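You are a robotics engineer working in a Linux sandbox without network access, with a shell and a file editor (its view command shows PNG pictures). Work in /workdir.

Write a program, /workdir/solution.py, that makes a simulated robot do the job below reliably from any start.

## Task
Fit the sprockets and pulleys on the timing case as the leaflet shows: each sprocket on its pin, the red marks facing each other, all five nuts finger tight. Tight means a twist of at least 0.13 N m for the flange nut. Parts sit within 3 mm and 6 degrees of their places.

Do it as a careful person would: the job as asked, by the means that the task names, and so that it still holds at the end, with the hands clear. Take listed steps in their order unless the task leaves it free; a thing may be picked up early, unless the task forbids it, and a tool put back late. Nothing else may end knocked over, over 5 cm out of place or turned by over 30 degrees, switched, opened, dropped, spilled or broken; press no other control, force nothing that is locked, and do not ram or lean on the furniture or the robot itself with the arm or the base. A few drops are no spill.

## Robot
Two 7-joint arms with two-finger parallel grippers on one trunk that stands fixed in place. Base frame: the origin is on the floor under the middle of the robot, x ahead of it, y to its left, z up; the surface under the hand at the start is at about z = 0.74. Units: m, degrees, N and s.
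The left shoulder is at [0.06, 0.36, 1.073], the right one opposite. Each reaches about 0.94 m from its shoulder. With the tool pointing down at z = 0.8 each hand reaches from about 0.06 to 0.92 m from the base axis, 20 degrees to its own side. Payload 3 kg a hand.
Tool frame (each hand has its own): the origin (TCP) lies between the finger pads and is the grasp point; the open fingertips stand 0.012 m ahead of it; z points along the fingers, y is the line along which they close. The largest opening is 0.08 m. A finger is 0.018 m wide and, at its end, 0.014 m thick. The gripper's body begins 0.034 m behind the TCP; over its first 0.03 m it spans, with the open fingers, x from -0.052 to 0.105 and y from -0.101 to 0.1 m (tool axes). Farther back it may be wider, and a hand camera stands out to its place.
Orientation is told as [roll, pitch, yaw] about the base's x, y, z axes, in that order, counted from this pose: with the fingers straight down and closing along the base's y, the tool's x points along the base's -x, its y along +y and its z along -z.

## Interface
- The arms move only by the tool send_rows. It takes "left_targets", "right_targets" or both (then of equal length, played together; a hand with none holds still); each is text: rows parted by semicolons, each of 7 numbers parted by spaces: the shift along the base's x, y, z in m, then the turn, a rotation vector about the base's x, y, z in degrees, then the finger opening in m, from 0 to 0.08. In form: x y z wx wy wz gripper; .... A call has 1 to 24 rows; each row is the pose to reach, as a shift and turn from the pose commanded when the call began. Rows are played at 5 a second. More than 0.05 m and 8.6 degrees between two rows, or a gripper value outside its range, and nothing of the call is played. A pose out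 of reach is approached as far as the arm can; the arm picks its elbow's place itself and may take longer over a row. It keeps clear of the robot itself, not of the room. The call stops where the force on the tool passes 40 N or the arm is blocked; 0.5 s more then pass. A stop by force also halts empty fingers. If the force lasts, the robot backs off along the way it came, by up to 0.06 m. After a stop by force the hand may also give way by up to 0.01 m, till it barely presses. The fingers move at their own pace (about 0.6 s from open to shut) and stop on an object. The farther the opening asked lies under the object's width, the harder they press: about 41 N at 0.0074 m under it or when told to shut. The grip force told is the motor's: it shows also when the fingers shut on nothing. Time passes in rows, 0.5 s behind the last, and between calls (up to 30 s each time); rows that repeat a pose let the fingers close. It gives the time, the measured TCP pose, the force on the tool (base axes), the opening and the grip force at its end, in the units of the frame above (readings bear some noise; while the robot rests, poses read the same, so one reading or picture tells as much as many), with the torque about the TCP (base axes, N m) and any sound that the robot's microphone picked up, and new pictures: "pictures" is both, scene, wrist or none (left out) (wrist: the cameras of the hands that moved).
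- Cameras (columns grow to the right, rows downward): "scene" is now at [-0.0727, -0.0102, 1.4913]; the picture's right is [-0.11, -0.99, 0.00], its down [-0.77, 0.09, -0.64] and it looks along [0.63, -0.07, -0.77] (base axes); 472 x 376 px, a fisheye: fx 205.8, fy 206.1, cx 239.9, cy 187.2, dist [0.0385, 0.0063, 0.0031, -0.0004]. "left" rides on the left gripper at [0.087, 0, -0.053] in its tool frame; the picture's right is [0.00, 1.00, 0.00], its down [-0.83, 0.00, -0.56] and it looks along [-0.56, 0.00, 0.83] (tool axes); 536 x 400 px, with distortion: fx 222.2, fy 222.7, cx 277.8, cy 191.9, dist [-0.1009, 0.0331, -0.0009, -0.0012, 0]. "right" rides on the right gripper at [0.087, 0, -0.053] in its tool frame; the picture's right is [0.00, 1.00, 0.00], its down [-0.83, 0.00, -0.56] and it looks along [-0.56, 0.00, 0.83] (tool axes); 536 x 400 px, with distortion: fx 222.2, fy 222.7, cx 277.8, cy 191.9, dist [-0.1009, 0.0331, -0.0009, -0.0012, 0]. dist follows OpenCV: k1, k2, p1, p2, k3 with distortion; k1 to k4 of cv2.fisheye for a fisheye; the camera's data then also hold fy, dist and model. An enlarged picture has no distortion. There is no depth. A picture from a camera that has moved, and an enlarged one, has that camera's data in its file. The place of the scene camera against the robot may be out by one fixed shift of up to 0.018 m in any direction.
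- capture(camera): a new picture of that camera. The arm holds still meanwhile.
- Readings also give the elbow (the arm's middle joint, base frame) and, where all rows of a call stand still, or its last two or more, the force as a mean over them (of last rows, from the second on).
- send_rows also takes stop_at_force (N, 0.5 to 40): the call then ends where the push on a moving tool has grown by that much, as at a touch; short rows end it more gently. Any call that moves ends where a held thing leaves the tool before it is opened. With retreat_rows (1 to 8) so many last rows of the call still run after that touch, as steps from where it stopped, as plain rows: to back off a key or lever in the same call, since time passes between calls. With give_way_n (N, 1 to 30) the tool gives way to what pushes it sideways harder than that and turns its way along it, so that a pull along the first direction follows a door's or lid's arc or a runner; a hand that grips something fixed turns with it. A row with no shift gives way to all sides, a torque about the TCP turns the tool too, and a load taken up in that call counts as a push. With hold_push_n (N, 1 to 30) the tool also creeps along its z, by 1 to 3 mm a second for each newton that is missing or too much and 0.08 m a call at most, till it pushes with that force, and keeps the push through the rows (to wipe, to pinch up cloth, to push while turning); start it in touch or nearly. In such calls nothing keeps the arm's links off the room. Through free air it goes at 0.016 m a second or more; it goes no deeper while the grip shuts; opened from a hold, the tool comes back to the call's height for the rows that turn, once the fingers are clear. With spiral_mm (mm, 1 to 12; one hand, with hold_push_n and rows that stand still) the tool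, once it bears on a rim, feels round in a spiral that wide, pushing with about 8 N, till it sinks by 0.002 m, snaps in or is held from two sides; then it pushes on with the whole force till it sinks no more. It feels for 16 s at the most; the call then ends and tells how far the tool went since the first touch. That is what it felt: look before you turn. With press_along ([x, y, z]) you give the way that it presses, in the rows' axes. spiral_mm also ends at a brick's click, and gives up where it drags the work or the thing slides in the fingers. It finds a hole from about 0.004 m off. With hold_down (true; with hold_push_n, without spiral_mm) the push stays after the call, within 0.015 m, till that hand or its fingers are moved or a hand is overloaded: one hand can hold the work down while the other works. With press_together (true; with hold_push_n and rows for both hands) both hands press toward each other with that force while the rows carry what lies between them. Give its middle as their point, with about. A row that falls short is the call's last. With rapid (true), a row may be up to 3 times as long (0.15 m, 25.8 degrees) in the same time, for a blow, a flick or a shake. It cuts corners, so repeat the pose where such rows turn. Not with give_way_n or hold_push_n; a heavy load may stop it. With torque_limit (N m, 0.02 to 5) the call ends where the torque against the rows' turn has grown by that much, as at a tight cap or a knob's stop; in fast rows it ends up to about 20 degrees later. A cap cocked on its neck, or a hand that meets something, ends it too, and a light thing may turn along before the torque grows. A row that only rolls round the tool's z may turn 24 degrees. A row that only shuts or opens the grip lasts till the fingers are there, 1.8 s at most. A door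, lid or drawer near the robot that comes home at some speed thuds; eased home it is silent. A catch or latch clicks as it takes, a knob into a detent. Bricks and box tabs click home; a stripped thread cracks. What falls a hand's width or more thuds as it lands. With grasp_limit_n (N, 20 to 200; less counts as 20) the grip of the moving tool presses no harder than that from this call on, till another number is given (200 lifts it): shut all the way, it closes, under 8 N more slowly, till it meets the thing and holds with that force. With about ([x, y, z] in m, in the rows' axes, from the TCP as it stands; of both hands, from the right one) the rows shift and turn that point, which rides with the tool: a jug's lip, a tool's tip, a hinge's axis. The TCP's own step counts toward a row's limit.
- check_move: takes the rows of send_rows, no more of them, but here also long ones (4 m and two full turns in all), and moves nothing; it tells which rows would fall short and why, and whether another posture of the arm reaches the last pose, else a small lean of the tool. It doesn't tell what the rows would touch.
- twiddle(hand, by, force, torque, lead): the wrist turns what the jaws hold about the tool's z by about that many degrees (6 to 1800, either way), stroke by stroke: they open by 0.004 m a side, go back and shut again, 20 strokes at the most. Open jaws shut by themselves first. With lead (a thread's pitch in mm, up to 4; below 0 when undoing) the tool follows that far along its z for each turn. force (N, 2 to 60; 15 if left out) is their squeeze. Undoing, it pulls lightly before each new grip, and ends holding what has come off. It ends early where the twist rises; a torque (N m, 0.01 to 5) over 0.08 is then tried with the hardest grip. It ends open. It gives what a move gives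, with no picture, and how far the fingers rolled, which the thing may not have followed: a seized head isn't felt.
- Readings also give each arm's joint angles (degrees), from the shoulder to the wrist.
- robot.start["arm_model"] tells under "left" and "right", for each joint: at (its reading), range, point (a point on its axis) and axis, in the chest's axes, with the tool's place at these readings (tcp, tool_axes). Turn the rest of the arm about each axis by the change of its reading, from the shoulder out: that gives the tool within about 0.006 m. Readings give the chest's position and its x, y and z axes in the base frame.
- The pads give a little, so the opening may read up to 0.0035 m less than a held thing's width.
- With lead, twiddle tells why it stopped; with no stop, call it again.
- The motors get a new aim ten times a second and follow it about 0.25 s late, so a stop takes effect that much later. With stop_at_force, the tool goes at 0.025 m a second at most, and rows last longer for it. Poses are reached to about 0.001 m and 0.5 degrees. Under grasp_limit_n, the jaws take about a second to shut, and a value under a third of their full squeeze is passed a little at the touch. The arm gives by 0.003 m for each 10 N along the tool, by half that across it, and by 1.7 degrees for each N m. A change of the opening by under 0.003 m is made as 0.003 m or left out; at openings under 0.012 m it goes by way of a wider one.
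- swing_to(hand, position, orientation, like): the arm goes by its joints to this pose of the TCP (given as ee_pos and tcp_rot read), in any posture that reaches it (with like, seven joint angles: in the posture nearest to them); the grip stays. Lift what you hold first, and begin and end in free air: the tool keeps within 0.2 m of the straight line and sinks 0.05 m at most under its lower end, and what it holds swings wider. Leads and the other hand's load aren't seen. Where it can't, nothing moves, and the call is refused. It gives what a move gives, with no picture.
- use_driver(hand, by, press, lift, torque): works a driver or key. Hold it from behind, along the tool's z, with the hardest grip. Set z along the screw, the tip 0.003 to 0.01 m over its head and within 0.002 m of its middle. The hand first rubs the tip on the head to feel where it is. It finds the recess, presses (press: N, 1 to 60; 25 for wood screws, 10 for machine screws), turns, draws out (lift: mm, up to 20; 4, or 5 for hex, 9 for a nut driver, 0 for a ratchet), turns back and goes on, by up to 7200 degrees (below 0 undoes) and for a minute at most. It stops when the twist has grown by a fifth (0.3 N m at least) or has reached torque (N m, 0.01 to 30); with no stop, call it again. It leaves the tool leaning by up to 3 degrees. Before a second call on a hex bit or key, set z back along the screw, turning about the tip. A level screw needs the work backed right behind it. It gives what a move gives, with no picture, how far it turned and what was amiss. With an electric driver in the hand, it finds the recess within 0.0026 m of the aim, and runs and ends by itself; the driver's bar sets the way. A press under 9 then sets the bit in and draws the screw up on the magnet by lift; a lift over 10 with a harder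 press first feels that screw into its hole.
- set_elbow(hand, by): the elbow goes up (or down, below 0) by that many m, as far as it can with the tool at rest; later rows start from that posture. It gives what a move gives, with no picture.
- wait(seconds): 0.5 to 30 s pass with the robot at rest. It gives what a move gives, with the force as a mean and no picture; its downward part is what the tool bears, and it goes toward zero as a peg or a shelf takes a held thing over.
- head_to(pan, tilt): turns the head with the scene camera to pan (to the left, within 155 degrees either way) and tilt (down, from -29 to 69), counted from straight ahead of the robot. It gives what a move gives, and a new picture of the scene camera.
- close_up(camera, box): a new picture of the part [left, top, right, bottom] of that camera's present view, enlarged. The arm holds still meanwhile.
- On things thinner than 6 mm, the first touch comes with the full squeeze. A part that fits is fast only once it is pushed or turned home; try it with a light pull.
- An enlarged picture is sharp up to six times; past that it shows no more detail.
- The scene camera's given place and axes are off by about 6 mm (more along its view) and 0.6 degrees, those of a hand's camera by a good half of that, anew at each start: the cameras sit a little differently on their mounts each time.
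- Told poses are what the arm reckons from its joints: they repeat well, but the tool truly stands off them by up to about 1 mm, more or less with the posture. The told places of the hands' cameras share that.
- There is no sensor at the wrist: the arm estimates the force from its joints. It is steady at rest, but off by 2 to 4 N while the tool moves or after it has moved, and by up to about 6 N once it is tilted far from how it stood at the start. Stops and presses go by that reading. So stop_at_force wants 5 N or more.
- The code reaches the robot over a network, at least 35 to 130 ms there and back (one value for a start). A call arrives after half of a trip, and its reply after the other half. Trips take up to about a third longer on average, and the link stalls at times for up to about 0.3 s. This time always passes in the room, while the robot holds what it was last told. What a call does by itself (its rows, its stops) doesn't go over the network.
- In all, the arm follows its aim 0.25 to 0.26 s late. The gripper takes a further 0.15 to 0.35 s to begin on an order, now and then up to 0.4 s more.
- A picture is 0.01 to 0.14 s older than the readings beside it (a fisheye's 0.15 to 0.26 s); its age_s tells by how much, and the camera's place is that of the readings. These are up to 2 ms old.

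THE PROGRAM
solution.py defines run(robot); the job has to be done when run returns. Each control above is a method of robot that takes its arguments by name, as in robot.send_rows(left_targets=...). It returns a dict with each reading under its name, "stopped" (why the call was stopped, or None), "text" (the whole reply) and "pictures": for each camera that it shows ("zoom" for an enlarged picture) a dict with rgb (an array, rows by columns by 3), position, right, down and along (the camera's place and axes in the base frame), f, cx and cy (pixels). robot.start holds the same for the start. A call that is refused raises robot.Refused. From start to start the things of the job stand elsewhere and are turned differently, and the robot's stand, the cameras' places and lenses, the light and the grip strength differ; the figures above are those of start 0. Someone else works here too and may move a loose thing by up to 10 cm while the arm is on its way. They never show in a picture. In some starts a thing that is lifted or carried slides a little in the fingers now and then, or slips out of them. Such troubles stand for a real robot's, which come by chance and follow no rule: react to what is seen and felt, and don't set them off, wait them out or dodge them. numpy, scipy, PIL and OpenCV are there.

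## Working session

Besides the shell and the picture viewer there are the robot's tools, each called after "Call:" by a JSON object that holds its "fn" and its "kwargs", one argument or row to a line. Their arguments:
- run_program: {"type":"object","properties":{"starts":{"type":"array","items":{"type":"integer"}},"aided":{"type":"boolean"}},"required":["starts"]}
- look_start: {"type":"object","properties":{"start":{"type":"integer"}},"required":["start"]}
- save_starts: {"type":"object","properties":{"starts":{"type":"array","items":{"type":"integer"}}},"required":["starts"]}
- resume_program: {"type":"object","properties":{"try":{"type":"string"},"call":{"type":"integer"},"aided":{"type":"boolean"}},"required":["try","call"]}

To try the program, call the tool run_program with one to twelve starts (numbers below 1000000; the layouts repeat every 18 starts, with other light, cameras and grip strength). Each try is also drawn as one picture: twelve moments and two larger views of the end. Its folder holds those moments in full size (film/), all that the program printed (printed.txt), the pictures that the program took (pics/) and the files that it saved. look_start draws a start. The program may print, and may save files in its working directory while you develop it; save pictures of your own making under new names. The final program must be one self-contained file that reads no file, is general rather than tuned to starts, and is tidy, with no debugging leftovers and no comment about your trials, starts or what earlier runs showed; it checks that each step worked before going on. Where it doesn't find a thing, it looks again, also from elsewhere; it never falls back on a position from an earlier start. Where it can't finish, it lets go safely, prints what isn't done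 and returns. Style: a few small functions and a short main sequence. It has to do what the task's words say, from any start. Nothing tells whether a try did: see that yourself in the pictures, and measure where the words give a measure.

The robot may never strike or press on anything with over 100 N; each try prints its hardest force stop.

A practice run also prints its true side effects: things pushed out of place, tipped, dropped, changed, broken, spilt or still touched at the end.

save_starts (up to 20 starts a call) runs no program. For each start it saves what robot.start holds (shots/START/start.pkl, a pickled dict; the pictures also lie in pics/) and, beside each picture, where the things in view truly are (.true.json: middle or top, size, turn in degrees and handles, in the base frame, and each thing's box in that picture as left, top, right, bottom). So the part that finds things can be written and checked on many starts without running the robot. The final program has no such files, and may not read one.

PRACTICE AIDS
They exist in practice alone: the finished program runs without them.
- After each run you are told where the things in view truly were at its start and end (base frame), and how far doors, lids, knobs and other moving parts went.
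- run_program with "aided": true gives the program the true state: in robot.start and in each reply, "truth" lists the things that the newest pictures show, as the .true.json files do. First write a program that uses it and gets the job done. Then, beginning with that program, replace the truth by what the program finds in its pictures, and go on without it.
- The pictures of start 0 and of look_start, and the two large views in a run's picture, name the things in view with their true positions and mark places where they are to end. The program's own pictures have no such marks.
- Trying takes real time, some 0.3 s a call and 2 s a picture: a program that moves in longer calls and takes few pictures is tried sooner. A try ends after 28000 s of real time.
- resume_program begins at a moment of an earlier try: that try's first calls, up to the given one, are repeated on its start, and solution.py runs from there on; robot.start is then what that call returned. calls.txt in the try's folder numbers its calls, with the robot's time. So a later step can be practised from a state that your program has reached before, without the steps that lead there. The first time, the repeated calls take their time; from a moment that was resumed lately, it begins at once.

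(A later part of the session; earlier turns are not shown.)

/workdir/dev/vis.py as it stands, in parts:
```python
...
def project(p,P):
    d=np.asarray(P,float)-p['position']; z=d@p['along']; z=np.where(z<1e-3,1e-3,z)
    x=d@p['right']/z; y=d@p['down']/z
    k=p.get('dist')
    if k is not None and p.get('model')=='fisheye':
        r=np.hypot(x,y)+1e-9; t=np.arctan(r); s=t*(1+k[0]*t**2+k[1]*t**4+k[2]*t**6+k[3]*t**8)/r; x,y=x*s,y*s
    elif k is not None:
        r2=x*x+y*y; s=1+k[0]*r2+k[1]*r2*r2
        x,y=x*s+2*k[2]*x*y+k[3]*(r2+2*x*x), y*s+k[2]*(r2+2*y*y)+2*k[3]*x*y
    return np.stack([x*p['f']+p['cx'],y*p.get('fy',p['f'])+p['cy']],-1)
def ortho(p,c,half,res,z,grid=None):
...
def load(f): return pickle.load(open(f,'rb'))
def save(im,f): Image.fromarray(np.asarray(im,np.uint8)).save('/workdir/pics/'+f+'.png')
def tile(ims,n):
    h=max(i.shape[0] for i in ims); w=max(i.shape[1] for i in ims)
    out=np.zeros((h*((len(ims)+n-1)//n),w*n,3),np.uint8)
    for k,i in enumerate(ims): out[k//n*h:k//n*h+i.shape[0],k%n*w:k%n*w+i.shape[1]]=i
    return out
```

View /workdir/pics/mos.png

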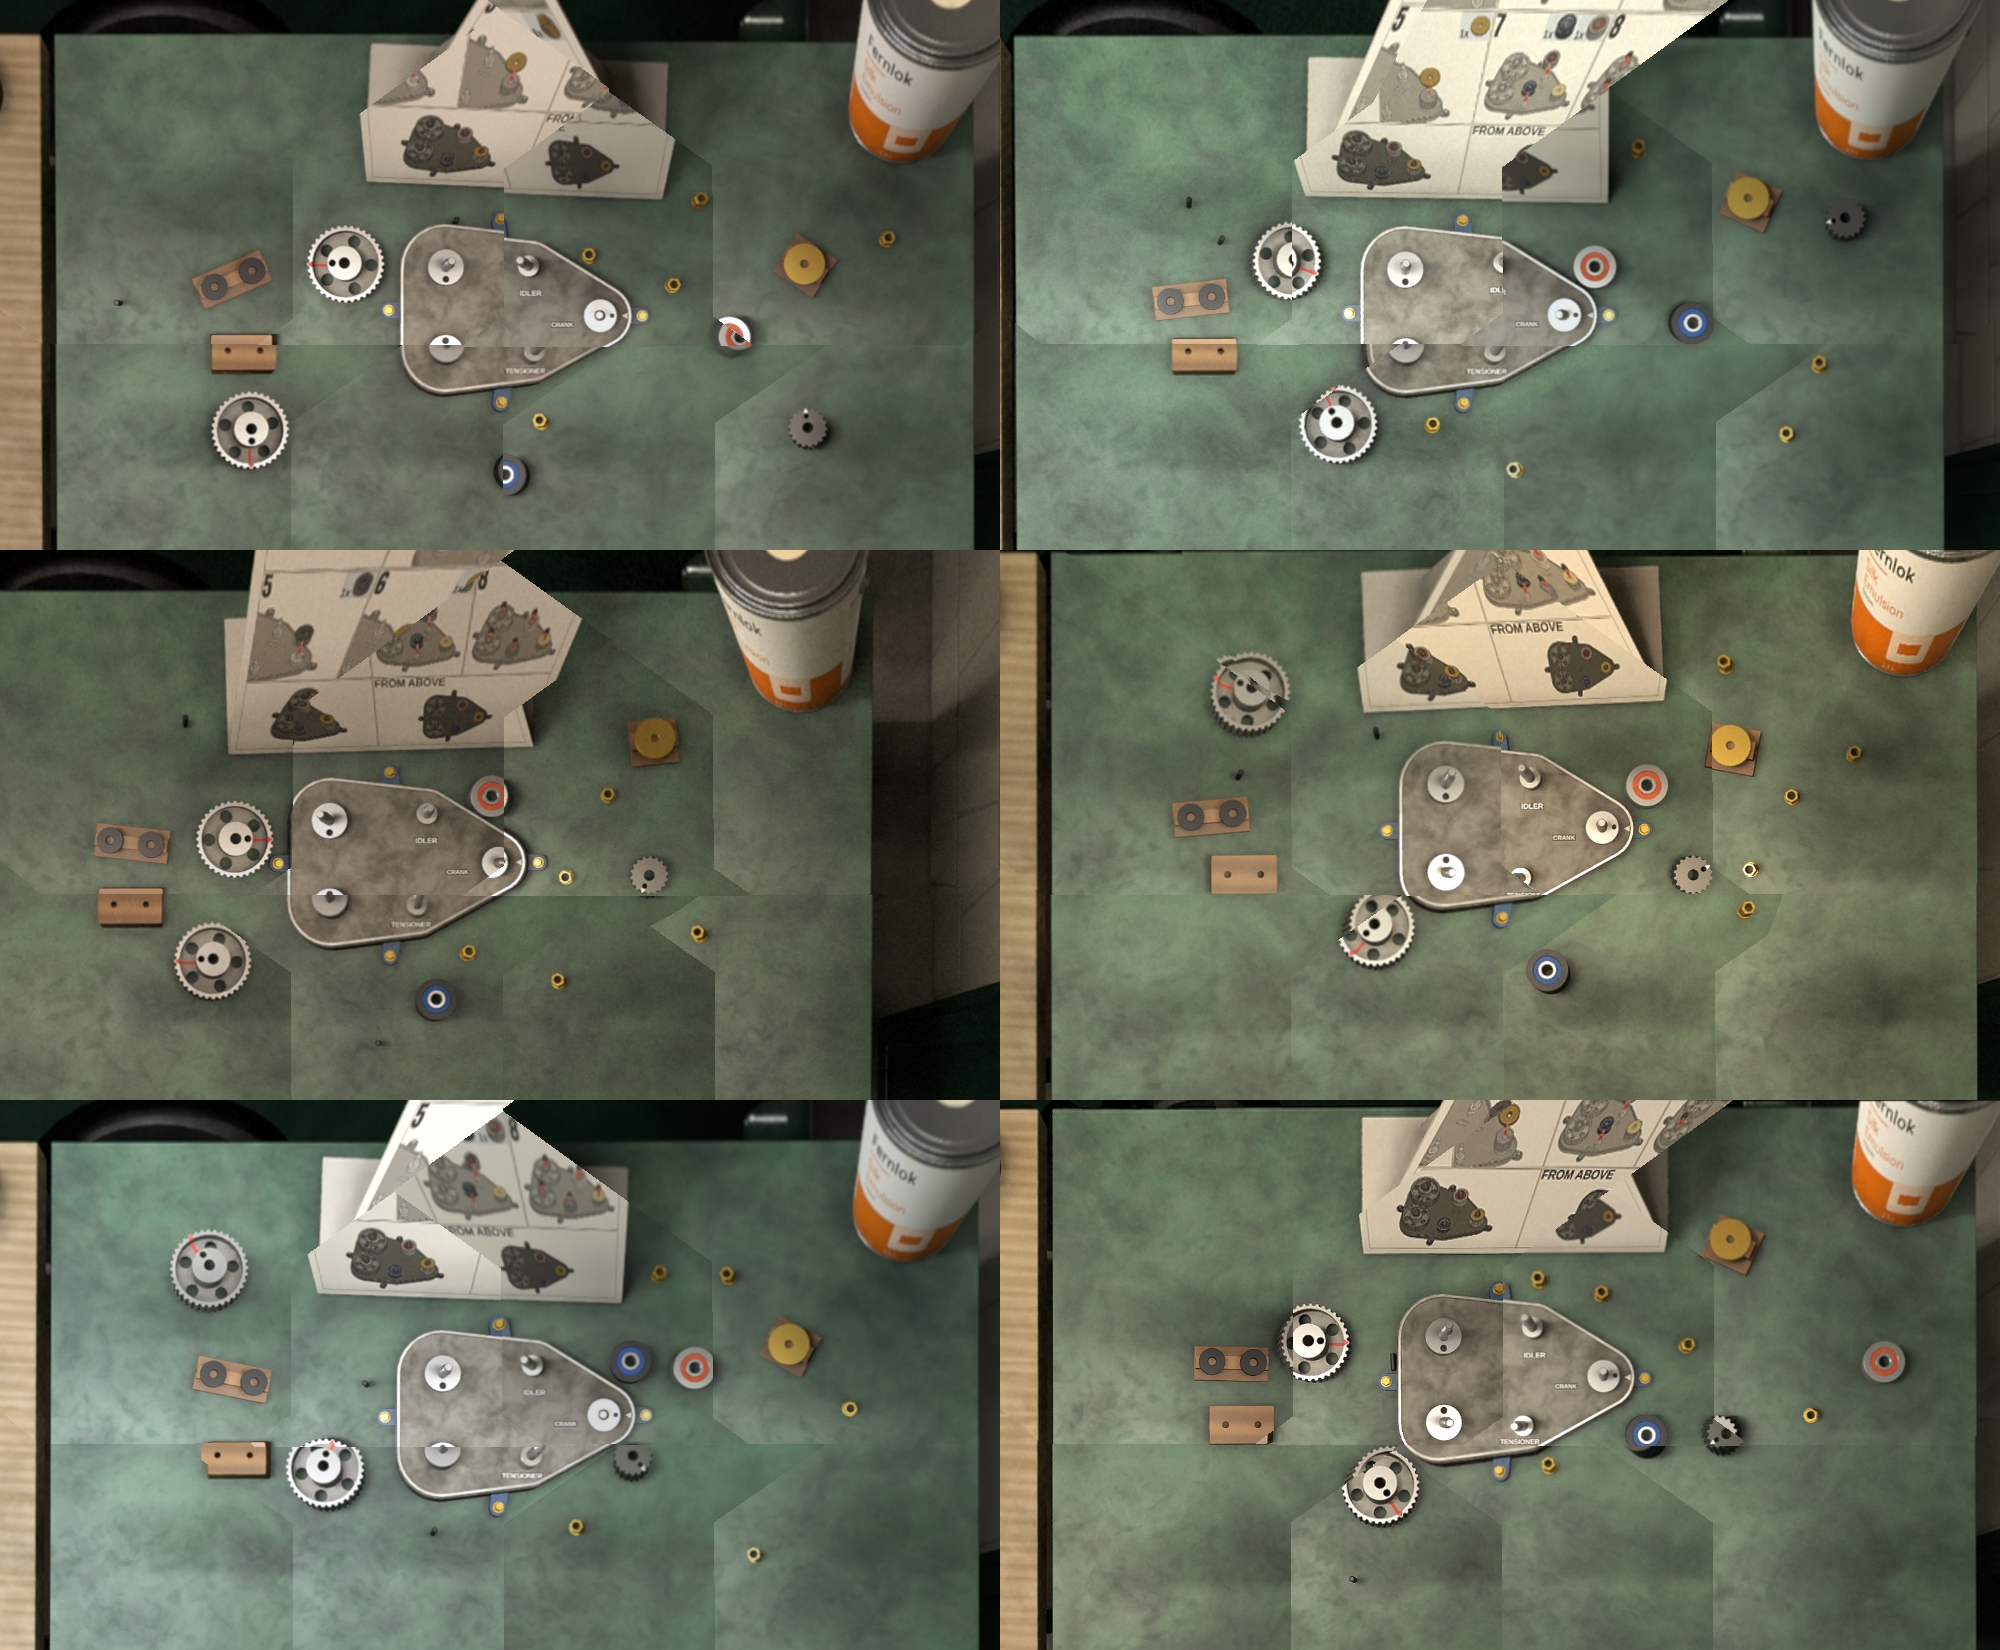

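```bash
cd /workdir/dev && cat > truth.py <<'E'
import json,numpy as np,glob
def things(s):
    out={}
    for k in (s%18,s%18+18):
        for f in glob.glob('/workdir/shots/%d/pics/000_*.true.json'%k):
            for t in json.load(open(f))['things']:
                c=np.array(t['centre'])*1e3
                if not any(n==t['name'] and np.linalg.norm(c-np.array(q['centre'])*1e3)<6 for (n,_),q in out.items()): out[(t['name'],len(out))]=t
    return list(out.values())
if __name__=='__main__':
    for s in range(18):
        T=things(s); print(s,len(T),' '.join('%s(%d,%d)'%(t['name'].split()[0][:3]+t['name'].split()[-1][:1],t['centre'][0]*1e3,t['centre'][1]*1e3) for t in T))
E
python3 truth.py
cat > col.py <<'E'
from vis import *
from truth import things
import collections
S=collections.defaultdict(list)
spec={'cam sprocket':[('camrim',47,.0215),('camhub',20,.03),('camweb',43,.013)],'sprocket washer':[('washer',12,.019)],'crank sprocket':[('crank',19,.026)],'belt guide':[('guide',17,.018)],'idler pulley':[('orange',15.5,.0235),('idler',23,.0245)],'tensioner pulley':[('blue',15.5,.0235),('tens',23,.0245)],'pin rack':[('wood',8,.016)]}
for s in range(12):
    T=things(s)
    for k in range(8):
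        p=load('../runs/011_start%d/s%d.pkl'%(s,k)); im=cv2.GaussianBlur(p['rgb'].astype('f4'),(0,0),.8)+2
        L=np.log(im); ch=np.dstack([L[...,0]-L[...,1],L[...,2]-L[...,1],L[...,1]])
        o=ortho(p,(0.62,0),(0.28,0.5),0.004,0.74).astype('f4')+2; o=o[o.min(2)>12]; o=np.log(o); o=np.c_[o[:,0]-o[:,1],o[:,2]-o[:,1],o[:,1]]
        g=o[o[:,0]<np.percentile(o[:,0],60)]; ref=np.median(o,0)
        S['ref'].append(ref[None]); S['table'].append((o-ref)[::20])
        for t in T:
            for n,r,z in spec.get(t['name'],[]):
                a=np.arange(24)/24*6.283; P=np.c_[t['centre'][0]+r/1e3*np.cos(a),t['centre'][1]+r/1e3*np.sin(a),0*a+.74+z]
                uv=project(p,P).round().astype(int)
                if uv.min()>=0 and uv[:,0].max()<536 and uv[:,1].max()<396: S[n].append(np.median(ch[uv[:,1],uv[:,0]]-ref,0)[None])
            if t['name'] in('drive pin','flange nut'):
                uv=project(p,np.array(t['centre'])).round().astype(int)
                if uv.min()>=12 and uv[0]<524 and uv[1]<384:
                    w=(ch[uv[1]-12:uv[1]+12,uv[0]-12:uv[0]+12]-ref).reshape(-1,3)
                    S[t['name']].append(np.median(w[np.argsort(w[:,2] if 'pin' in t['name'] else w[:,1])[:(20 if 'pin' in t['name'] else 80)]],0)[None])
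np.set_printoptions(precision=2,suppress=True,linewidth=200)
for n,v in S.items():
    v=np.vstack(v); q=np.percentile(v,[2,15,50,85,98],axis=0); print('%-10s'%n,len(v),'r',q[:,0],'b',q[:,1],'L',q[:,2])
E
python3 col.py
```

```text
0 16 drip(781,140) cams(530,130) sprw(718,338) drip(671,192) cams(846,302) sprw(722,283) cras(700,-605) belg(936,-398) idlp(565,-293) tenp(812,-184) flan(746,-351) flan(649,-434) flan(765,-528) flan(843,-382) flan(637,-347) pinr(650,295)
1 16 drip(620,517) cams(440,337) sprw(642,384) drip(732,48) cams(672,198) sprw(664,333) cras(449,-454) belg(681,-448) idlp(581,-348) tenp(386,-36) flan(718,-564) flan(694,-146) flan(772,-302) flan(653,-263) flan(462,-79) pinr(550,345)
2 17 drip(761,415) cams(450,204) sprw(627,440) drip(710,371) cams(680,278) sprw(633,385) cras(737,-500) belg(767,-370) idlp(673,-152) tenp(599,-281) flan(453,76) flan(441,-420) flan(392,-40) flan(840,-211) flan(537,-465) pinr(550,395) guir(767,-370)
3 17 drip(360,149) cams(471,382) sprw(642,523) drip(807,420) cams(642,353) sprw(635,467) cras(593,-225) belg(782,-233) idlp(700,-4) tenp(418,70) flan(589,-109) flan(448,-97) flan(514,-292) flan(486,23) flan(706,-168) pinr(550,495) wasr(639,495)
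4 16 drip(734,350) cams(515,155) sprw(676,416) drip(790,154) cams(840,337) sprw(681,360) cras(597,-283) belg(773,-345) idlp(716,-222) tenp(458,-89) flan(766,-515) flan(706,-427) flan(891,-335) flan(605,-369) flan(546,-363) pinr(600,345)
5 17 drip(447,73) cams(529,220) sprw(668,382) drip(655,166) cams(809,388) sprw(657,327) cras(544,-201) belg(706,-422) idlp(673,-283) tenp(682,-198) flan(454,-124) flan(415,-373) flan(619,-506) flan(806,-336) flan(807,-239) guir(706,-422) timl(871,20)
6 17 drip(688,130) cams(508,147) sprw(686,385) cams(711,241) sprw(684,329) cras(582,-327) belg(850,-342) idlp(679,-551) tenp(581,-220) flan(541,-86) flan(608,-451) flan(780,-160) flan(706,-281) flan(800,-71) pinr(600,345) wasr(685,357) drip(383,185)
7 17 drip(644,418) cams(380,97) sprw(645,325) drip(545,184) cams(752,306) sprw(646,269) cras(394,-374) belg(713,-273) idlp(811,-289) tenp(634,-384) flan(464,-68) flan(550,-179) flan(633,-280) flan(619,-472) flan(431,-310) guir(713,-273) wasr(646,297)
8 16 drip(608,493) cams(445,121) sprw(768,308) drip(747,126) cams(601,214) sprw(743,257) cras(644,-412) belg(676,-288) idlp(709,-182) tenp(560,-419) flan(390,-381) flan(817,-426) flan(765,-400) flan(410,-50) flan(554,-507) guir(676,-288)
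9 16 drip(631,492) cams(454,238) sprw(764,424) drip(673,450) cams(625,325) sprw(775,369) cras(496,-6) belg(728,-246) idlp(544,-367) tenp(705,-71) flan(912,-261) flan(470,-191) flan(637,-172) flan(445,-137) flan(469,-83) pinr(550,445)
10 17 drip(806,434) cams(475,218) sprw(725,487) drip(555,350) cams(660,324) sprw(746,435) cras(526,-220) belg(744,-279) idlp(460,-23) tenp(639,-462) flan(785,20) flan(530,-25) flan(611,-202) flan(739,-145) pinr(600,445) guir(744,-279) flan(453,-235)
11 17 drip(658,360) cams(357,281) sprw(668,508) drip(751,254) cams(577,313) sprw(687,456) cras(529,-63) belg(715,-250) idlp(620,-226) tenp(383,-133) flan(410,-29) flan(546,-284) flan(748,-349) flan(651,-145) flan(908,-189) guir(715,-250) timl(879,63)
12 16 drip(549,345) cams(484,127) sprw(774,192) drip(901,263) cams(660,127) sprw(773,136) cras(578,-330) belg(784,-491) idlp(498,-224) tenp(920,-421) flan(723,-363) flan(699,-308) flan(768,-377) flan(700,-595) flan(595,-426) pinr(600,245)
13 16 drip(528,113) cams(428,239) sprw(681,402) drip(555,268) cams(806,421) sprw(684,346) cras(618,-118) belg(779,-284) idlp(697,-406) tenp(436,-243) flan(868,-176) flan(488,-25) flan(665,-179) flan(649,-275) flan(789,-170) wasr(682,374)
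14 16 drip(583,292) cams(428,187) sprw(790,488) drip(548,363) cams(720,277) sprw(776,434) cras(535,-408) belg(833,-286) idlp(694,-444) tenp(740,-138) flan(628,-276) flan(750,-219) flan(515,-320) flan(589,-86) flan(729,-285) pinr(600,445)
15 16 drip(616,442) cams(497,219) sprw(674,390) drip(807,90) cams(798,263) sprw(679,334) cras(773,-284) belg(882,-381) idlp(565,-260) tenp(655,-505) flan(609,-187) flan(710,-433) flan(656,-392) flan(497,-146) flan(611,-359) pinr(600,345)
16 17 drip(690,276) cams(477,299) sprw(688,516) drip(445,438) cams(789,378) sprw(676,461) cras(497,-209) belg(753,-185) idlp(766,-63) tenp(471,-38) flan(554,-103) flan(813,-416) flan(749,-315) flan(654,-203) flan(675,-403) pinr(600,445) wasr(682,488)
17 16 drip(612,426) cams(473,224) sprw(745,414) drip(740,533) cams(700,227) sprw(739,359) cras(631,-221) belg(729,-386) idlp(543,-353) tenp(912,-291) flan(689,-158) flan(492,-91) flan(724,-494) flan(731,2) flan(610,-312) guir(729,-386)
ref        96 r [-0.15 -0.12 -0.08 -0.04  0.06] b [-0.25 -0.2  -0.17 -0.14 -0.1 ] L [4.5  4.59 4.71 4.87 4.98]
table      51570 r [-0.17 -0.06  0.    0.15  0.31] b [-0.16 -0.04 -0.    0.04  0.11] L [-0.8  -0.24  0.    0.21  0.6 ]
camrim     43 r [-0.02  0.06  0.12  0.15  0.16] b [0.04 0.05 0.07 0.1  0.13] L [-0.17  0.06  0.22  0.48  0.76]
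camhub     53 r [-0.05  0.05  0.13  0.16  0.16] b [0.06 0.07 0.09 0.13 0.15] L [0.18 0.37 0.52 0.72 0.83]
camweb     47 r [0.   0.09 0.14 0.16 0.17] b [0.04 0.05 0.06 0.07 0.08] L [-0.19  0.02  0.12  0.26  0.31]
drive pin  48 r [-0.29 -0.17 -0.07  0.    0.19] b [-0.33 -0.23 -0.1  -0.03  0.02] L [-2.12 -1.93 -1.61 -1.02 -0.74]
washer     38 r [-0.    0.02  0.15  0.2   0.22] b [0.   0.02 0.1  0.13 0.13] L [-1.   -0.8  -0.38 -0.15 -0.08]
blue       27 r [-0.26 -0.18 -0.12  0.05  0.09] b [0.18 0.28 0.52 0.56 0.58] L [-0.34 -0.3  -0.19 -0.08  0.03]
tens       24 r [-0.04  0.06  0.12  0.14  0.15] b [0.1  0.11 0.13 0.14 0.16] L [-0.68 -0.57 -0.35 -0.19 -0.  ]
wood       20 r [0.23 0.3  0.36 0.38 0.41] b [-0.22 -0.21 -0.18 -0.06 -0.04] L [0.05 0.09 0.14 0.22 0.35]
orange     25 r [0.37 0.53 0.73 0.8  0.84] b [-0.28 -0.24 -0.19 -0.03  0.06] L [-0.29 -0.2  -0.11  0.13  0.45]
idler      22 r [0.02 0.06 0.13 0.15 0.16] b [0.07 0.08 0.09 0.12 0.15] L [-0.03  0.13  0.31  0.69  0.87]
guide      23 r [0.22 0.3  0.33 0.35 0.36] b [-0.72 -0.7  -0.65 -0.59 -0.52] L [-0.06 -0.01  0.17  0.52  0.7 ]
flange nut 125 r [0.21 0.28 0.34 0.37 0.39] b [-1.24 -1.01 -0.85 -0.63 -0.3 ] L [-0.92 -0.73 -0.45 -0.11  0.23]
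crank      27 r [0.09 0.13 0.15 0.16 0.17] b [0.05 0.06 0.08 0.09 0.11] L [-0.44 -0.35 -0.07  0.25  0.54]
```

```bash
cd /workdir/dev && ls ../runs/007_start0/*.pkl ../runs/009_start0/*.pkl ../runs/008_start0/*.pkl 2>/dev/null | xargs -n1 basename | tr '\n' ' '; python3 -c "
from vis import *
import glob
fs=sorted(glob.glob('../runs/007_start0/*.pkl'))
fs=[f for f in fs if any(k in f for k in ('wash','guide'))]
print(fs)
save(tile([load(f)['rgb'][::-1,::-1] for f in fs[:6]],3),'t')
"
```

```text
A_-60.pkl A_0.pkl A_60.pkl B_-30.pkl B_-90.pkl B_30.pkl B_90.pkl B_side.pkl C_-60.pkl C_0.pkl C_60.pkl C_side.pkl I_-60.pkl I_0.pkl I_60.pkl T_-60.pkl T_0.pkl T_60.pkl T_side.pkl cam_-60.pkl cam_30.pkl crank_-60.pkl crank_30.pkl guide.pkl idl_-60.pkl idl_30.pkl nut_-60.pkl nut_30.pkl pin_-60.pkl pin_30.pkl wash_-60.pkl wash_30.pkl fing_-90_2.pkl fing_-90_8.pkl fing_0_8.pkl hand_-90_2.pkl hand_-90_8.pkl hand_0_8.pkl own.pkl camheld.pkl camin.pkl nutheld.pkl nuton.pkl pinheld.pkl pinin.pkl pinover.pkl washheld.pkl washin.pkl ['../runs/007_start0/guide.pkl', '../runs/007_start0/wash_-60.pkl', '../runs/007_start0/wash_30.pkl']
```

View /workdir/pics/t.png

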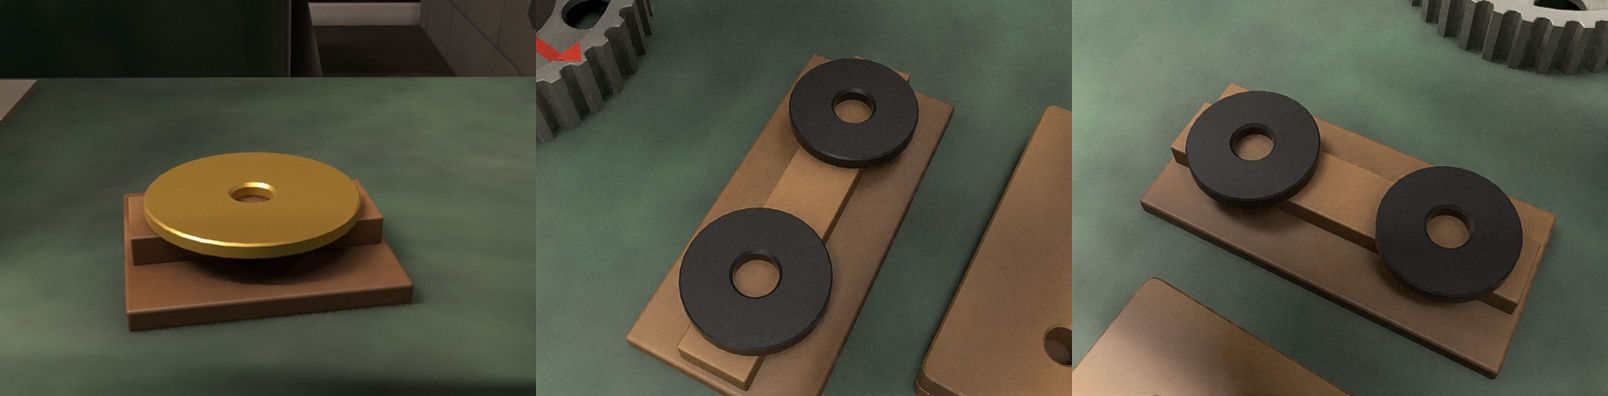

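```bash
cd /workdir/dev && cat > det.py <<'E'
import numpy as np, cv2, pickle, sys, time
from truth import things
from vis import save, tile
np.set_printoptions(precision=2,suppress=True,linewidth=200)
TABLE=740.; CELL=1.25
XS=np.arange(300,1010,CELL); YS=np.arange(-720,660,CELL)
def ortho(p,z):
    d=np.array([p['right'],p['down'],p['along']]); K=np.array([[p['f'],0,p['cx']],[0,p['f'],p['cy']],[0,0,1]])
    H=K@d@np.c_[[0,CELL,0],[CELL,0,0],np.array([XS[0],YS[0],z])-p['position']*1e3]
    f=lambda im:cv2.warpPerspective(im,H,(len(YS),len(XS)),flags=cv2.INTER_LINEAR|cv2.WARP_INVERSE_MAP,borderMode=cv2.BORDER_REPLICATE)
    seen=cv2.warpPerspective(np.ones(p['rgb'].shape[:2],'u1'),H,(len(YS),len(XS)),flags=cv2.INTER_NEAREST|cv2.WARP_INVERSE_MAP)>0
    return f(p['rgb'].astype('f4')),seen
def tint(im):
    L=np.log(cv2.GaussianBlur(im,(0,0),0.8)+6); return np.dstack([L[...,0]-L[...,1],L[...,2]-L[...,1],L[...,1]])
def ramp(v,a,b): return np.clip((v-a)/(b-a),0,1).astype('f4')
def edges(im,t=2.):
    im=cv2.GaussianBlur(np.sqrt(im+4)*16,(0,0),0.7)
    g=(cv2.Sobel(im,-1,1,0)+1j*cv2.Sobel(im,-1,0,1))/8
    e=(g*g).mean(2); return (e/(np.abs(e)+t*t)).astype('c8')
def features(p,z,ref):
    im,seen=ortho(p,z); c=tint(im)-ref; r,b,L=c[...,0],c[...,1],c[...,2]; e=edges(im,2.5)
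    F=dict(edge=np.abs(e),gold=ramp(b,-.3,-.5)*ramp(r,.6,.5),blue=ramp(b,.18,.35),orange=ramp(r,.38,.55),light=L,
      table=ramp(r,.14,.08)*ramp(np.abs(b),.16,.1)*ramp(L,-1.1,-.8),wood=ramp(r,.2,.27),neutral=ramp(r,.04,.1)*ramp(r,.3,.22)*ramp(b,-.02,.04)*ramp(b,.25,.18),round=e)
    return {k:v*seen for k,v in F.items()},seen
def ring(m,r0,r1):
    n=int(r1/CELL)+1; y,x=np.mgrid[-n:n+1,-n:n+1]*CELL; d=np.hypot(x,y); k=ramp(d-r0,-.6,.6)*ramp(r1-d,-.6,.6); k/=k.sum()
    if np.iscomplexobj(m):
        a=2*np.arctan2(y,x); return cv2.filter2D(m.real,-1,k*np.cos(a))+cv2.filter2D(m.imag,-1,k*np.sin(a))
    return cv2.filter2D(m,-1,k)
LOOK={
 'cam sprocket':(21.5,54,[('round',44.7,45.9,.6),('edge',48,52,.4),('neutral',0,45,.3),('edge',56,60,-.3)]),
 'idler pulley':(24,30,[('orange',13,18,.6),('round',11.4,12.6,.2),('round',18.4,19.6,.2),('orange',22,27,-.6)]),
 'tensioner pulley':(24,30,[('blue',13,18,.6),('round',11.4,12.6,.2),('round',18.4,19.6,.2),('blue',22,27,-.6)]),
 'belt guide':(18,30,[('gold',8,26,.6),('round',27,28.5,.4)]),
 'sprocket washer':(19,20,[('round',17,18.5,.5),('round',5,6.5,.2),('neutral',8,16,.3),('edge',9,15,-.4),('light',8,16,-.2)]),
 'crank sprocket':(26,28,[('round',6.6,7.8,.3),('edge',23,26,.5),('neutral',9,22,.3),('edge',10,20,-.3),('light',0,6,-.15),('light',10,20,.15)]),
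 'flange nut':(9,14,[('gold',6,10,1),('gold',15,19,-1)]),
 'drive pin':(12,10,[('light',0,4,-.6),('light',8,14,.6),('wood',5,12,-1)]),
}
def peaks(s,rad,th):
    n=int(rad/CELL); m=(s>=cv2.dilate(s,np.ones((2*n+1,2*n+1),'u1')))&(s>th)
    return [(s[i,j],XS[i],YS[j]) for i,j in zip(*np.nonzero(m))]
def survey(s):
    V=[pickle.load(open('../runs/011_start%d/s%d.pkl'%(s,k),'rb')) for k in range(8)]
    refs=[]
    for vs in (V[:4],V[4:]):
        a=[]
        for p in vs:
            im,seen=ortho(p,TABLE); seen[:, :160]=0; seen[:,-160:]=0; a.append(tint(im)[seen][::7])
        refs+= [np.median(np.vstack(a),0)]*4
    return V,refs
if __name__=='__main__':
  for s in map(int,sys.argv[1:]):
    t0=time.time(); V,refs=survey(s); T=things(s); print('start',s)
    for kind,(z,R,terms) in LOOK.items():
        best=np.zeros((len(XS),len(YS)),'f4')
        for p,ref in zip(V,refs):
            F,seen=features(p,TABLE+z,ref)
            sc=sum(w*ring(F[n],a,b) for n,a,b,w in terms)*ramp(ring(F['table'],R+2,R+16),.05,.25)*ramp(ring(seen.astype('f4'),0,R),.85,1)
            best=np.maximum(best,sc)
        pk=sorted(peaks(best,max(R*.8,14),0.1),reverse=True)
        tr=np.array([t['centre'][:2] for t in T if t['name']==kind])*1e3
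        good=[q for q in pk if np.hypot(*(tr-q[1:]).T).min()<14]; bad=[q for q in pk if q not in good]
        print('  %-16s'%kind,'%d/%d'%(len(good),len(tr)),np.array([q[0] for q in good]),' false',' '.join('%.2f(%d,%d)'%q for q in bad[:5]))
    print(time.time()-t0)
E
python3 det.py 0 1 3
```

```text
start 0
  cam sprocket     2/2 [1.09 1.05]  false 0.65(710,-207) 0.65(648,31) 0.59(772,18) 0.54(662,-128) 0.53(925,-192)
  idler pulley     1/1 [0.98]  false 0.38(812,-183) 0.34(987,-576) 0.33(946,-588) 0.28(817,315) 0.24(956,-683)
  tensioner pulley 1/1 [0.98]  false 0.40(576,-66) 0.38(565,-292) 0.22(725,275) 0.21(705,-283) 0.20(707,91)
  belt guide       1/1 [0.95]  false 0.39(567,-291) 0.33(816,-183) 0.22(538,143) 0.20(718,-217) 0.20(971,-588)
  sprocket washer  2/2 [0.99 0.95]  false 0.46(701,-606) 0.38(815,-183) 0.35(567,-291) 0.34(616,25) 0.33(620,-13)
  crank sprocket   1/1 [1.05]  false 0.90(555,110) 0.80(503,141) 0.79(846,270) 0.79(546,155) 0.74(820,318)
  flange nut       5/5 [0.95 0.93 0.93 0.92 0.9 ]  false 0.44(946,-380) 0.42(951,-413) 0.29(588,-70) 0.29(845,-66) 0.27(718,88)
  drive pin        2/2 [0.69 0.65]  false 1.14(538,141) 0.91(563,121) 0.84(510,155) 0.75(300,32) 0.74(786,-190)
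12.320768594741821
start 1
  cam sprocket     2/2 [1.12 1.11]  false 0.63(608,-157) 0.62(538,65) 0.57(933,-560) 0.56(680,51) 0.55(940,127)
  idler pulley     1/1 [0.98]  false 0.47(852,-538) 0.38(390,-38) 0.29(828,-580) 0.25(838,-627) 0.22(690,232)
  tensioner pulley 1/1 [0.97]  false 0.39(578,-346) 0.28(482,-18) 0.21(670,320) 0.21(727,-18) 0.19(687,-146)
  belt guide       1/1 [0.98]  false 0.39(578,-343) 0.28(388,-32) 0.22(448,345) 0.21(712,-132) 0.18(775,-281)
  sprocket washer  2/2 [0.96 0.93]  false 0.79(1008,497) 0.77(1008,306) 0.77(1007,583) 0.74(1008,377) 0.74(1008,473)
  crank sprocket   1/1 [1.18]  false 1.15(677,195) 1.04(446,333) 0.80(473,326) 0.80(707,193) 0.80(416,316)
  flange nut       5/5 [0.95 0.93 0.92 0.89 0.86]  false 0.57(696,-457) 0.48(686,-428) 0.48(663,-437) 0.33(610,-227) 0.29(610,132)
  drive pin        2/2 [0.82 0.42]  false 1.39(448,331) 1.18(681,197) 0.98(1002,195) 0.68(642,183) 0.67(1001,527)
11.971092462539673
start 3
  cam sprocket     2/2 [1.05 1.03]  false 0.65(612,-16) 0.54(1002,-381) 0.53(916,-403) 0.52(547,71) 0.51(533,215)
  idler pulley     1/1 [0.97]  false 0.55(845,-473) 0.37(418,72) 0.29(840,-391) 0.28(891,-375) 0.26(828,-427)
  tensioner pulley 1/1 [0.97]  false 0.39(702,-8) 0.34(477,146) 0.30(481,112) 0.24(983,186) 0.22(737,150)
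  belt guide       1/1 [0.96]  false 0.39(703,-7) 0.29(416,56) 0.28(670,212) 0.25(478,393) 0.23(555,212)
  sprocket washer  2/2 [0.74 0.69]  false 0.55(998,436) 0.47(593,-227) 0.47(997,541) 0.44(377,-555) 0.43(997,561)
  crank sprocket   1/1 [1.1]  false 1.06(471,383) 0.96(643,355) 0.73(467,353) 0.72(553,213) 0.69(446,400)
  flange nut       6/5 [0.95 0.95 0.92 0.84 0.84 0.81]  false 0.62(928,235) 0.59(800,-220) 0.51(931,117) 0.47(798,-251) 0.47(780,-220)
  drive pin        2/2 [0.71 0.63]  false 1.18(476,383) 1.01(645,363) 0.99(421,71) 0.86(991,507) 0.81(597,-222)
12.35146164894104
```

```bash
cd /workdir/dev && cat > det2.py <<'E'
from det import *
STUD=np.array([[57,0],[-57,0],[0,-225],[-66,-117],[66,-130]],float); HUB=[24,24,22,14,14]
def find_case(V,refs):
    M={r:0 for r in HUB}
    for p,ref in zip(V,refs):
        F,seen=features(p,768,ref)
        for r in M: M[r]=np.maximum(M[r],ring(F['round'],r-1,r+.3))
    pk=sorted(peaks(M[24],20,.1),reverse=True)[:12]
    M={r:cv2.dilate(m,np.ones((7,7),'u1')) for r,m in M.items()}
    out=[]
    for _,x,y in pk:
        for a in np.arange(-180,180,1.):
            c,s=np.cos(np.radians(a)),np.sin(np.radians(a)); P=(STUD-STUD[0])@[[c,s],[-s,c]]+[x,y]
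            i=np.clip(((P[:,0]-XS[0])/CELL).astype(int),0,len(XS)-1); j=np.clip(((P[:,1]-YS[0])/CELL).astype(int),0,len(YS)-1)
            out.append((np.mean([M[r][u,v] for r,u,v in zip(HUB,i,j)]),*P[:2].mean(0),a))
    out.sort(reverse=True); b=out[0]; n=[o for o in out if np.hypot(o[1]-b[1],o[2]-b[2])>15 or abs(o[3]-b[3])>15][0]
    return np.array(b),np.array(n)
if __name__=='__main__':
  ims=[]
  for s in range(12):
    V,refs=survey(s); print(s,*find_case(V,refs))
    t=0;sn=0;w=1
    for p,ref in zip(V,refs):
        im,seen=ortho(p,TABLE); c=tint(im)-ref; r,b,L=c[...,0],c[...,1],c[...,2]
        t=np.maximum(t,ramp(r,.2,.14)*ramp(np.abs(b),.18,.12)*ramp(L,-1.1,-.8)*seen); sn=sn|seen; w=np.minimum(w,np.where(seen,ramp(r,.18,.25),1))
    im=np.dstack([w*255,t*200,~sn*255]).astype('u1')[::-1,::-1]; ims.append(cv2.resize(im,None,fx=.6,fy=.6,interpolation=cv2.INTER_AREA))
  save(tile(ims,3),'t')
E
python3 det2.py
```

```text
0 [  0.85 710.5   12.5    0.  ] [   0.55  760.79 -187.87 -153.  ]
1 [  0.8  615.51  60.99  -1.  ] [   0.48  614.42   61.73 -177.  ]
2 [  0.83 611.75 113.75   0.  ] [  0.46 505.92  85.74  28.  ]
3 [  0.86 610.51 212.76   1.  ] [   0.52  609.5   213.75 -180.  ]
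4 [  0.9  659.26  60.99  -1.  ] [   0.49  709.08 -139.49 -152.  ]
5 [  0.82 606.76  62.76   1.  ] [  0.49 608.24  62.76 179.  ]
6 [  0.88 656.76  61.51   1.  ] [  0.5  550.15  34.87  29.  ]
7 [  0.84 610.51 111.51   1.  ] [   0.45  661.58  -88.24 -152.  ]
8 [  0.8  604.26  57.76   1.  ] [  0.47 662.24 115.74 -91.  ]
9 [  0.84 609.25 158.75   0.  ] [   0.45  659.08  -39.49 -152.  ]
10 [  0.9  661.76 159.74  -1.  ] [   0.52  706.23  -38.76 -154.  ]
11 [  0.86 606.76 169.01   1.  ] [  0.5  605.74 169.01 179.  ]
```

View /workdir/pics/t.png

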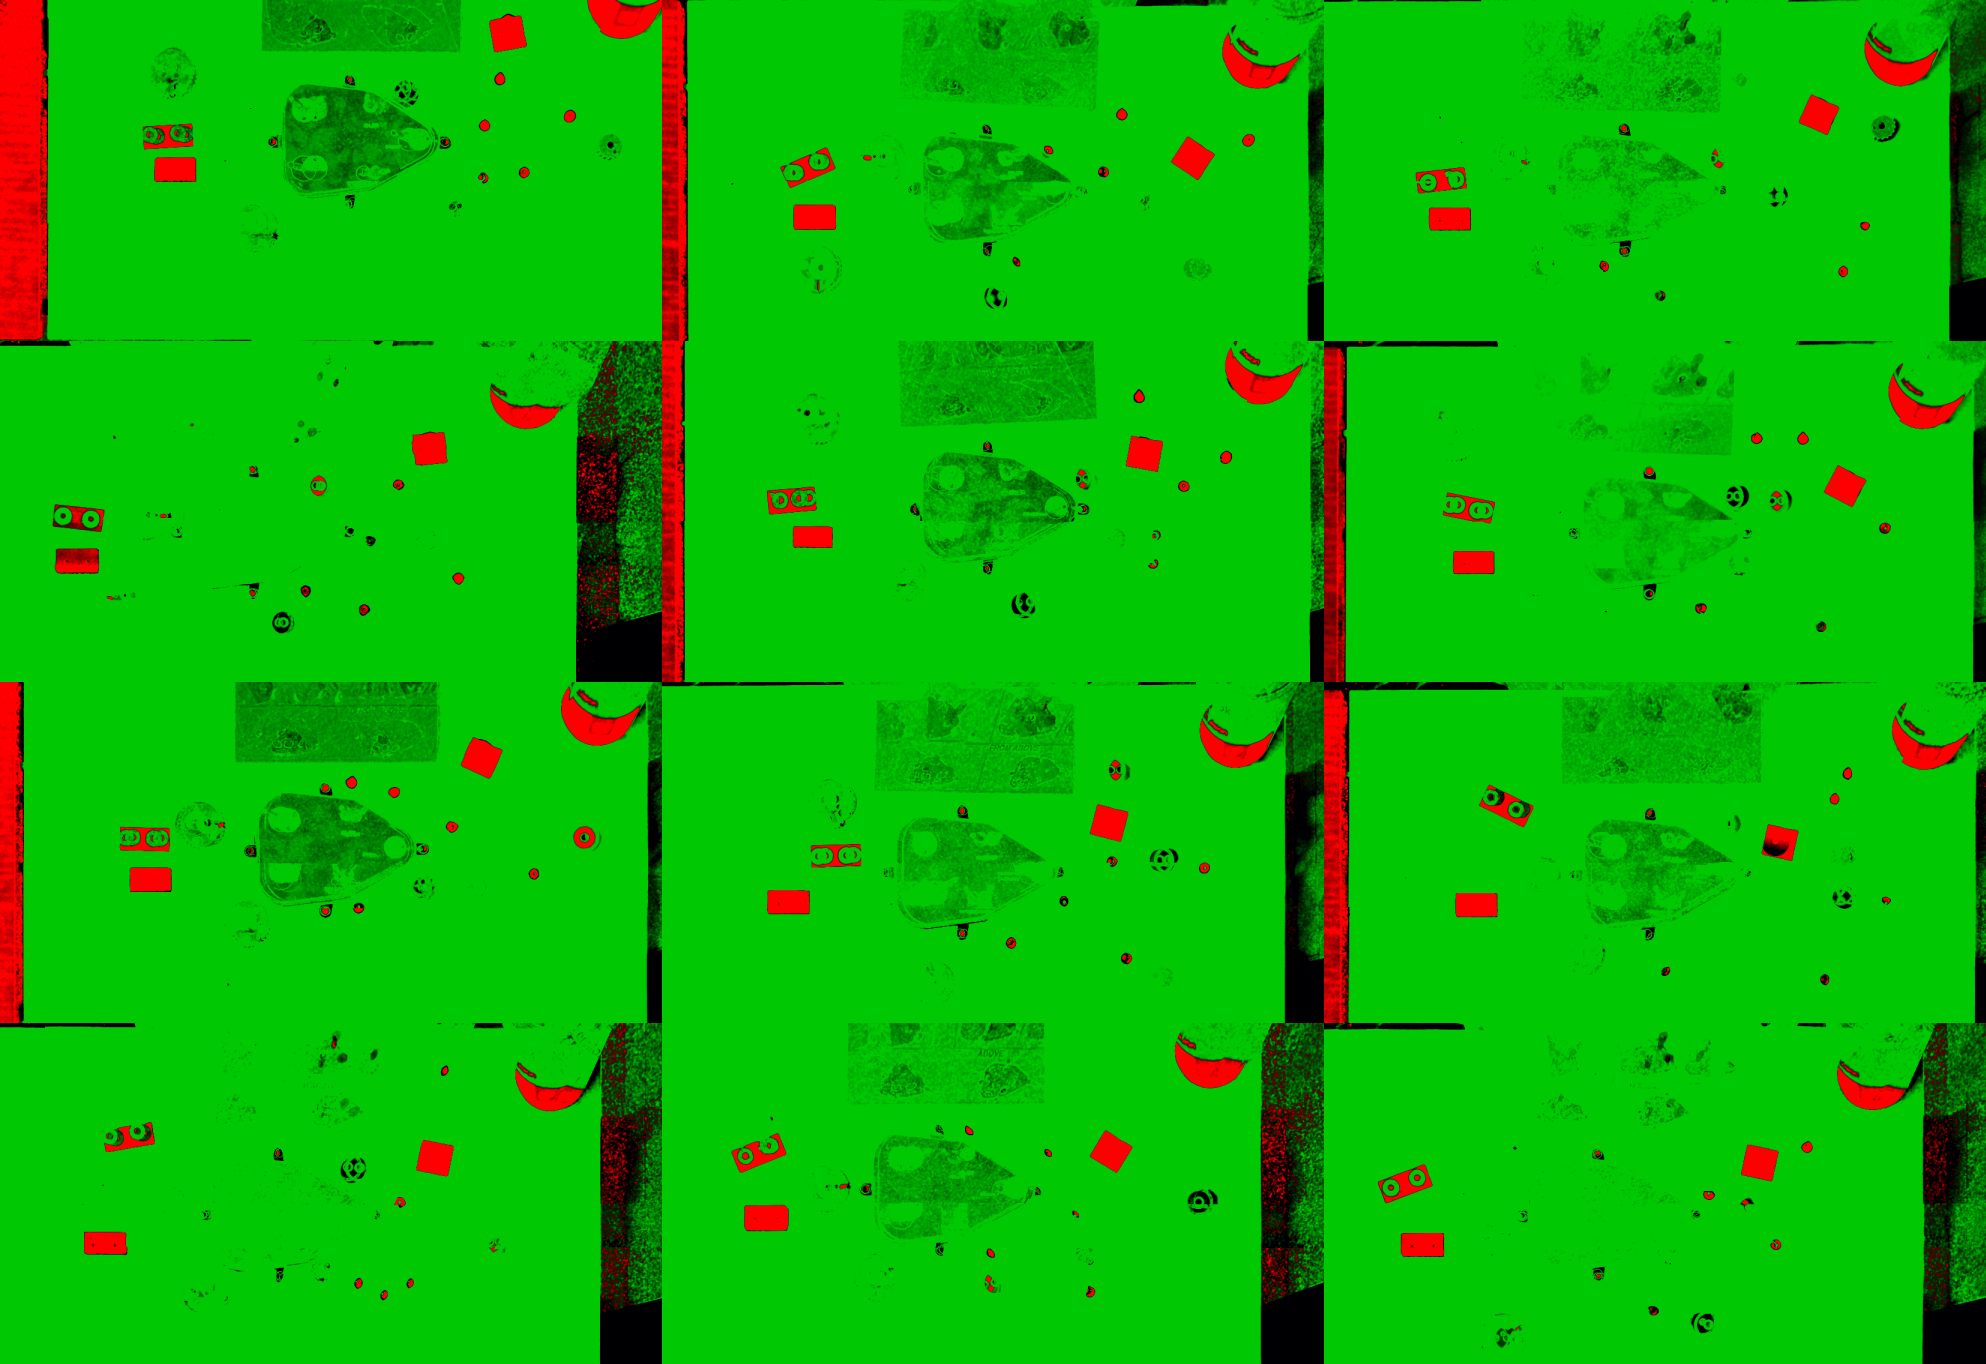

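```bash
cd /workdir/dev && cat > det3.py <<'E'
from det import *
ims=[]
for s in range(12):
    V,refs=survey(s); w=9; 
    for p,ref in zip(V,refs):
        im,seen=ortho(p,TABLE); c=tint(im)-ref; r,b,L=c[...,0],c[...,1],c[...,2]
        w=np.minimum(w,np.where(seen,L+2*r,9))
    im=np.dstack([ramp(w,0,1)*255,(w>.5)*255,(w>.35)*255]).astype('u1')[::-1,::-1]; ims.append(cv2.resize(im,None,fx=.6,fy=.6,interpolation=cv2.INTER_AREA))
save(tile(ims,3),'t')
# wall: compare two views on planes y=const
from vis import project
V,_=survey(3); out=[]
for y in (-560,-590,-620,-650,-680,-720):
    X,Z=np.meshgrid(np.arange(500,1100,2.),np.arange(950,450,-2.)); P=np.dstack([X,X*0+y,Z])/1e3
    a=[cv2.remap(p['rgb'],*project(p,P).astype('f4').transpose(2,0,1),cv2.INTER_LINEAR).mean(2) for p in (V[6],V[7])]
    out.append(np.clip(np.dstack([a[0],a[1],a[1]])*2.5,0,255))
save(tile(out,6),'t2')
E
python3 det3.py
```

```text
(no output)
```

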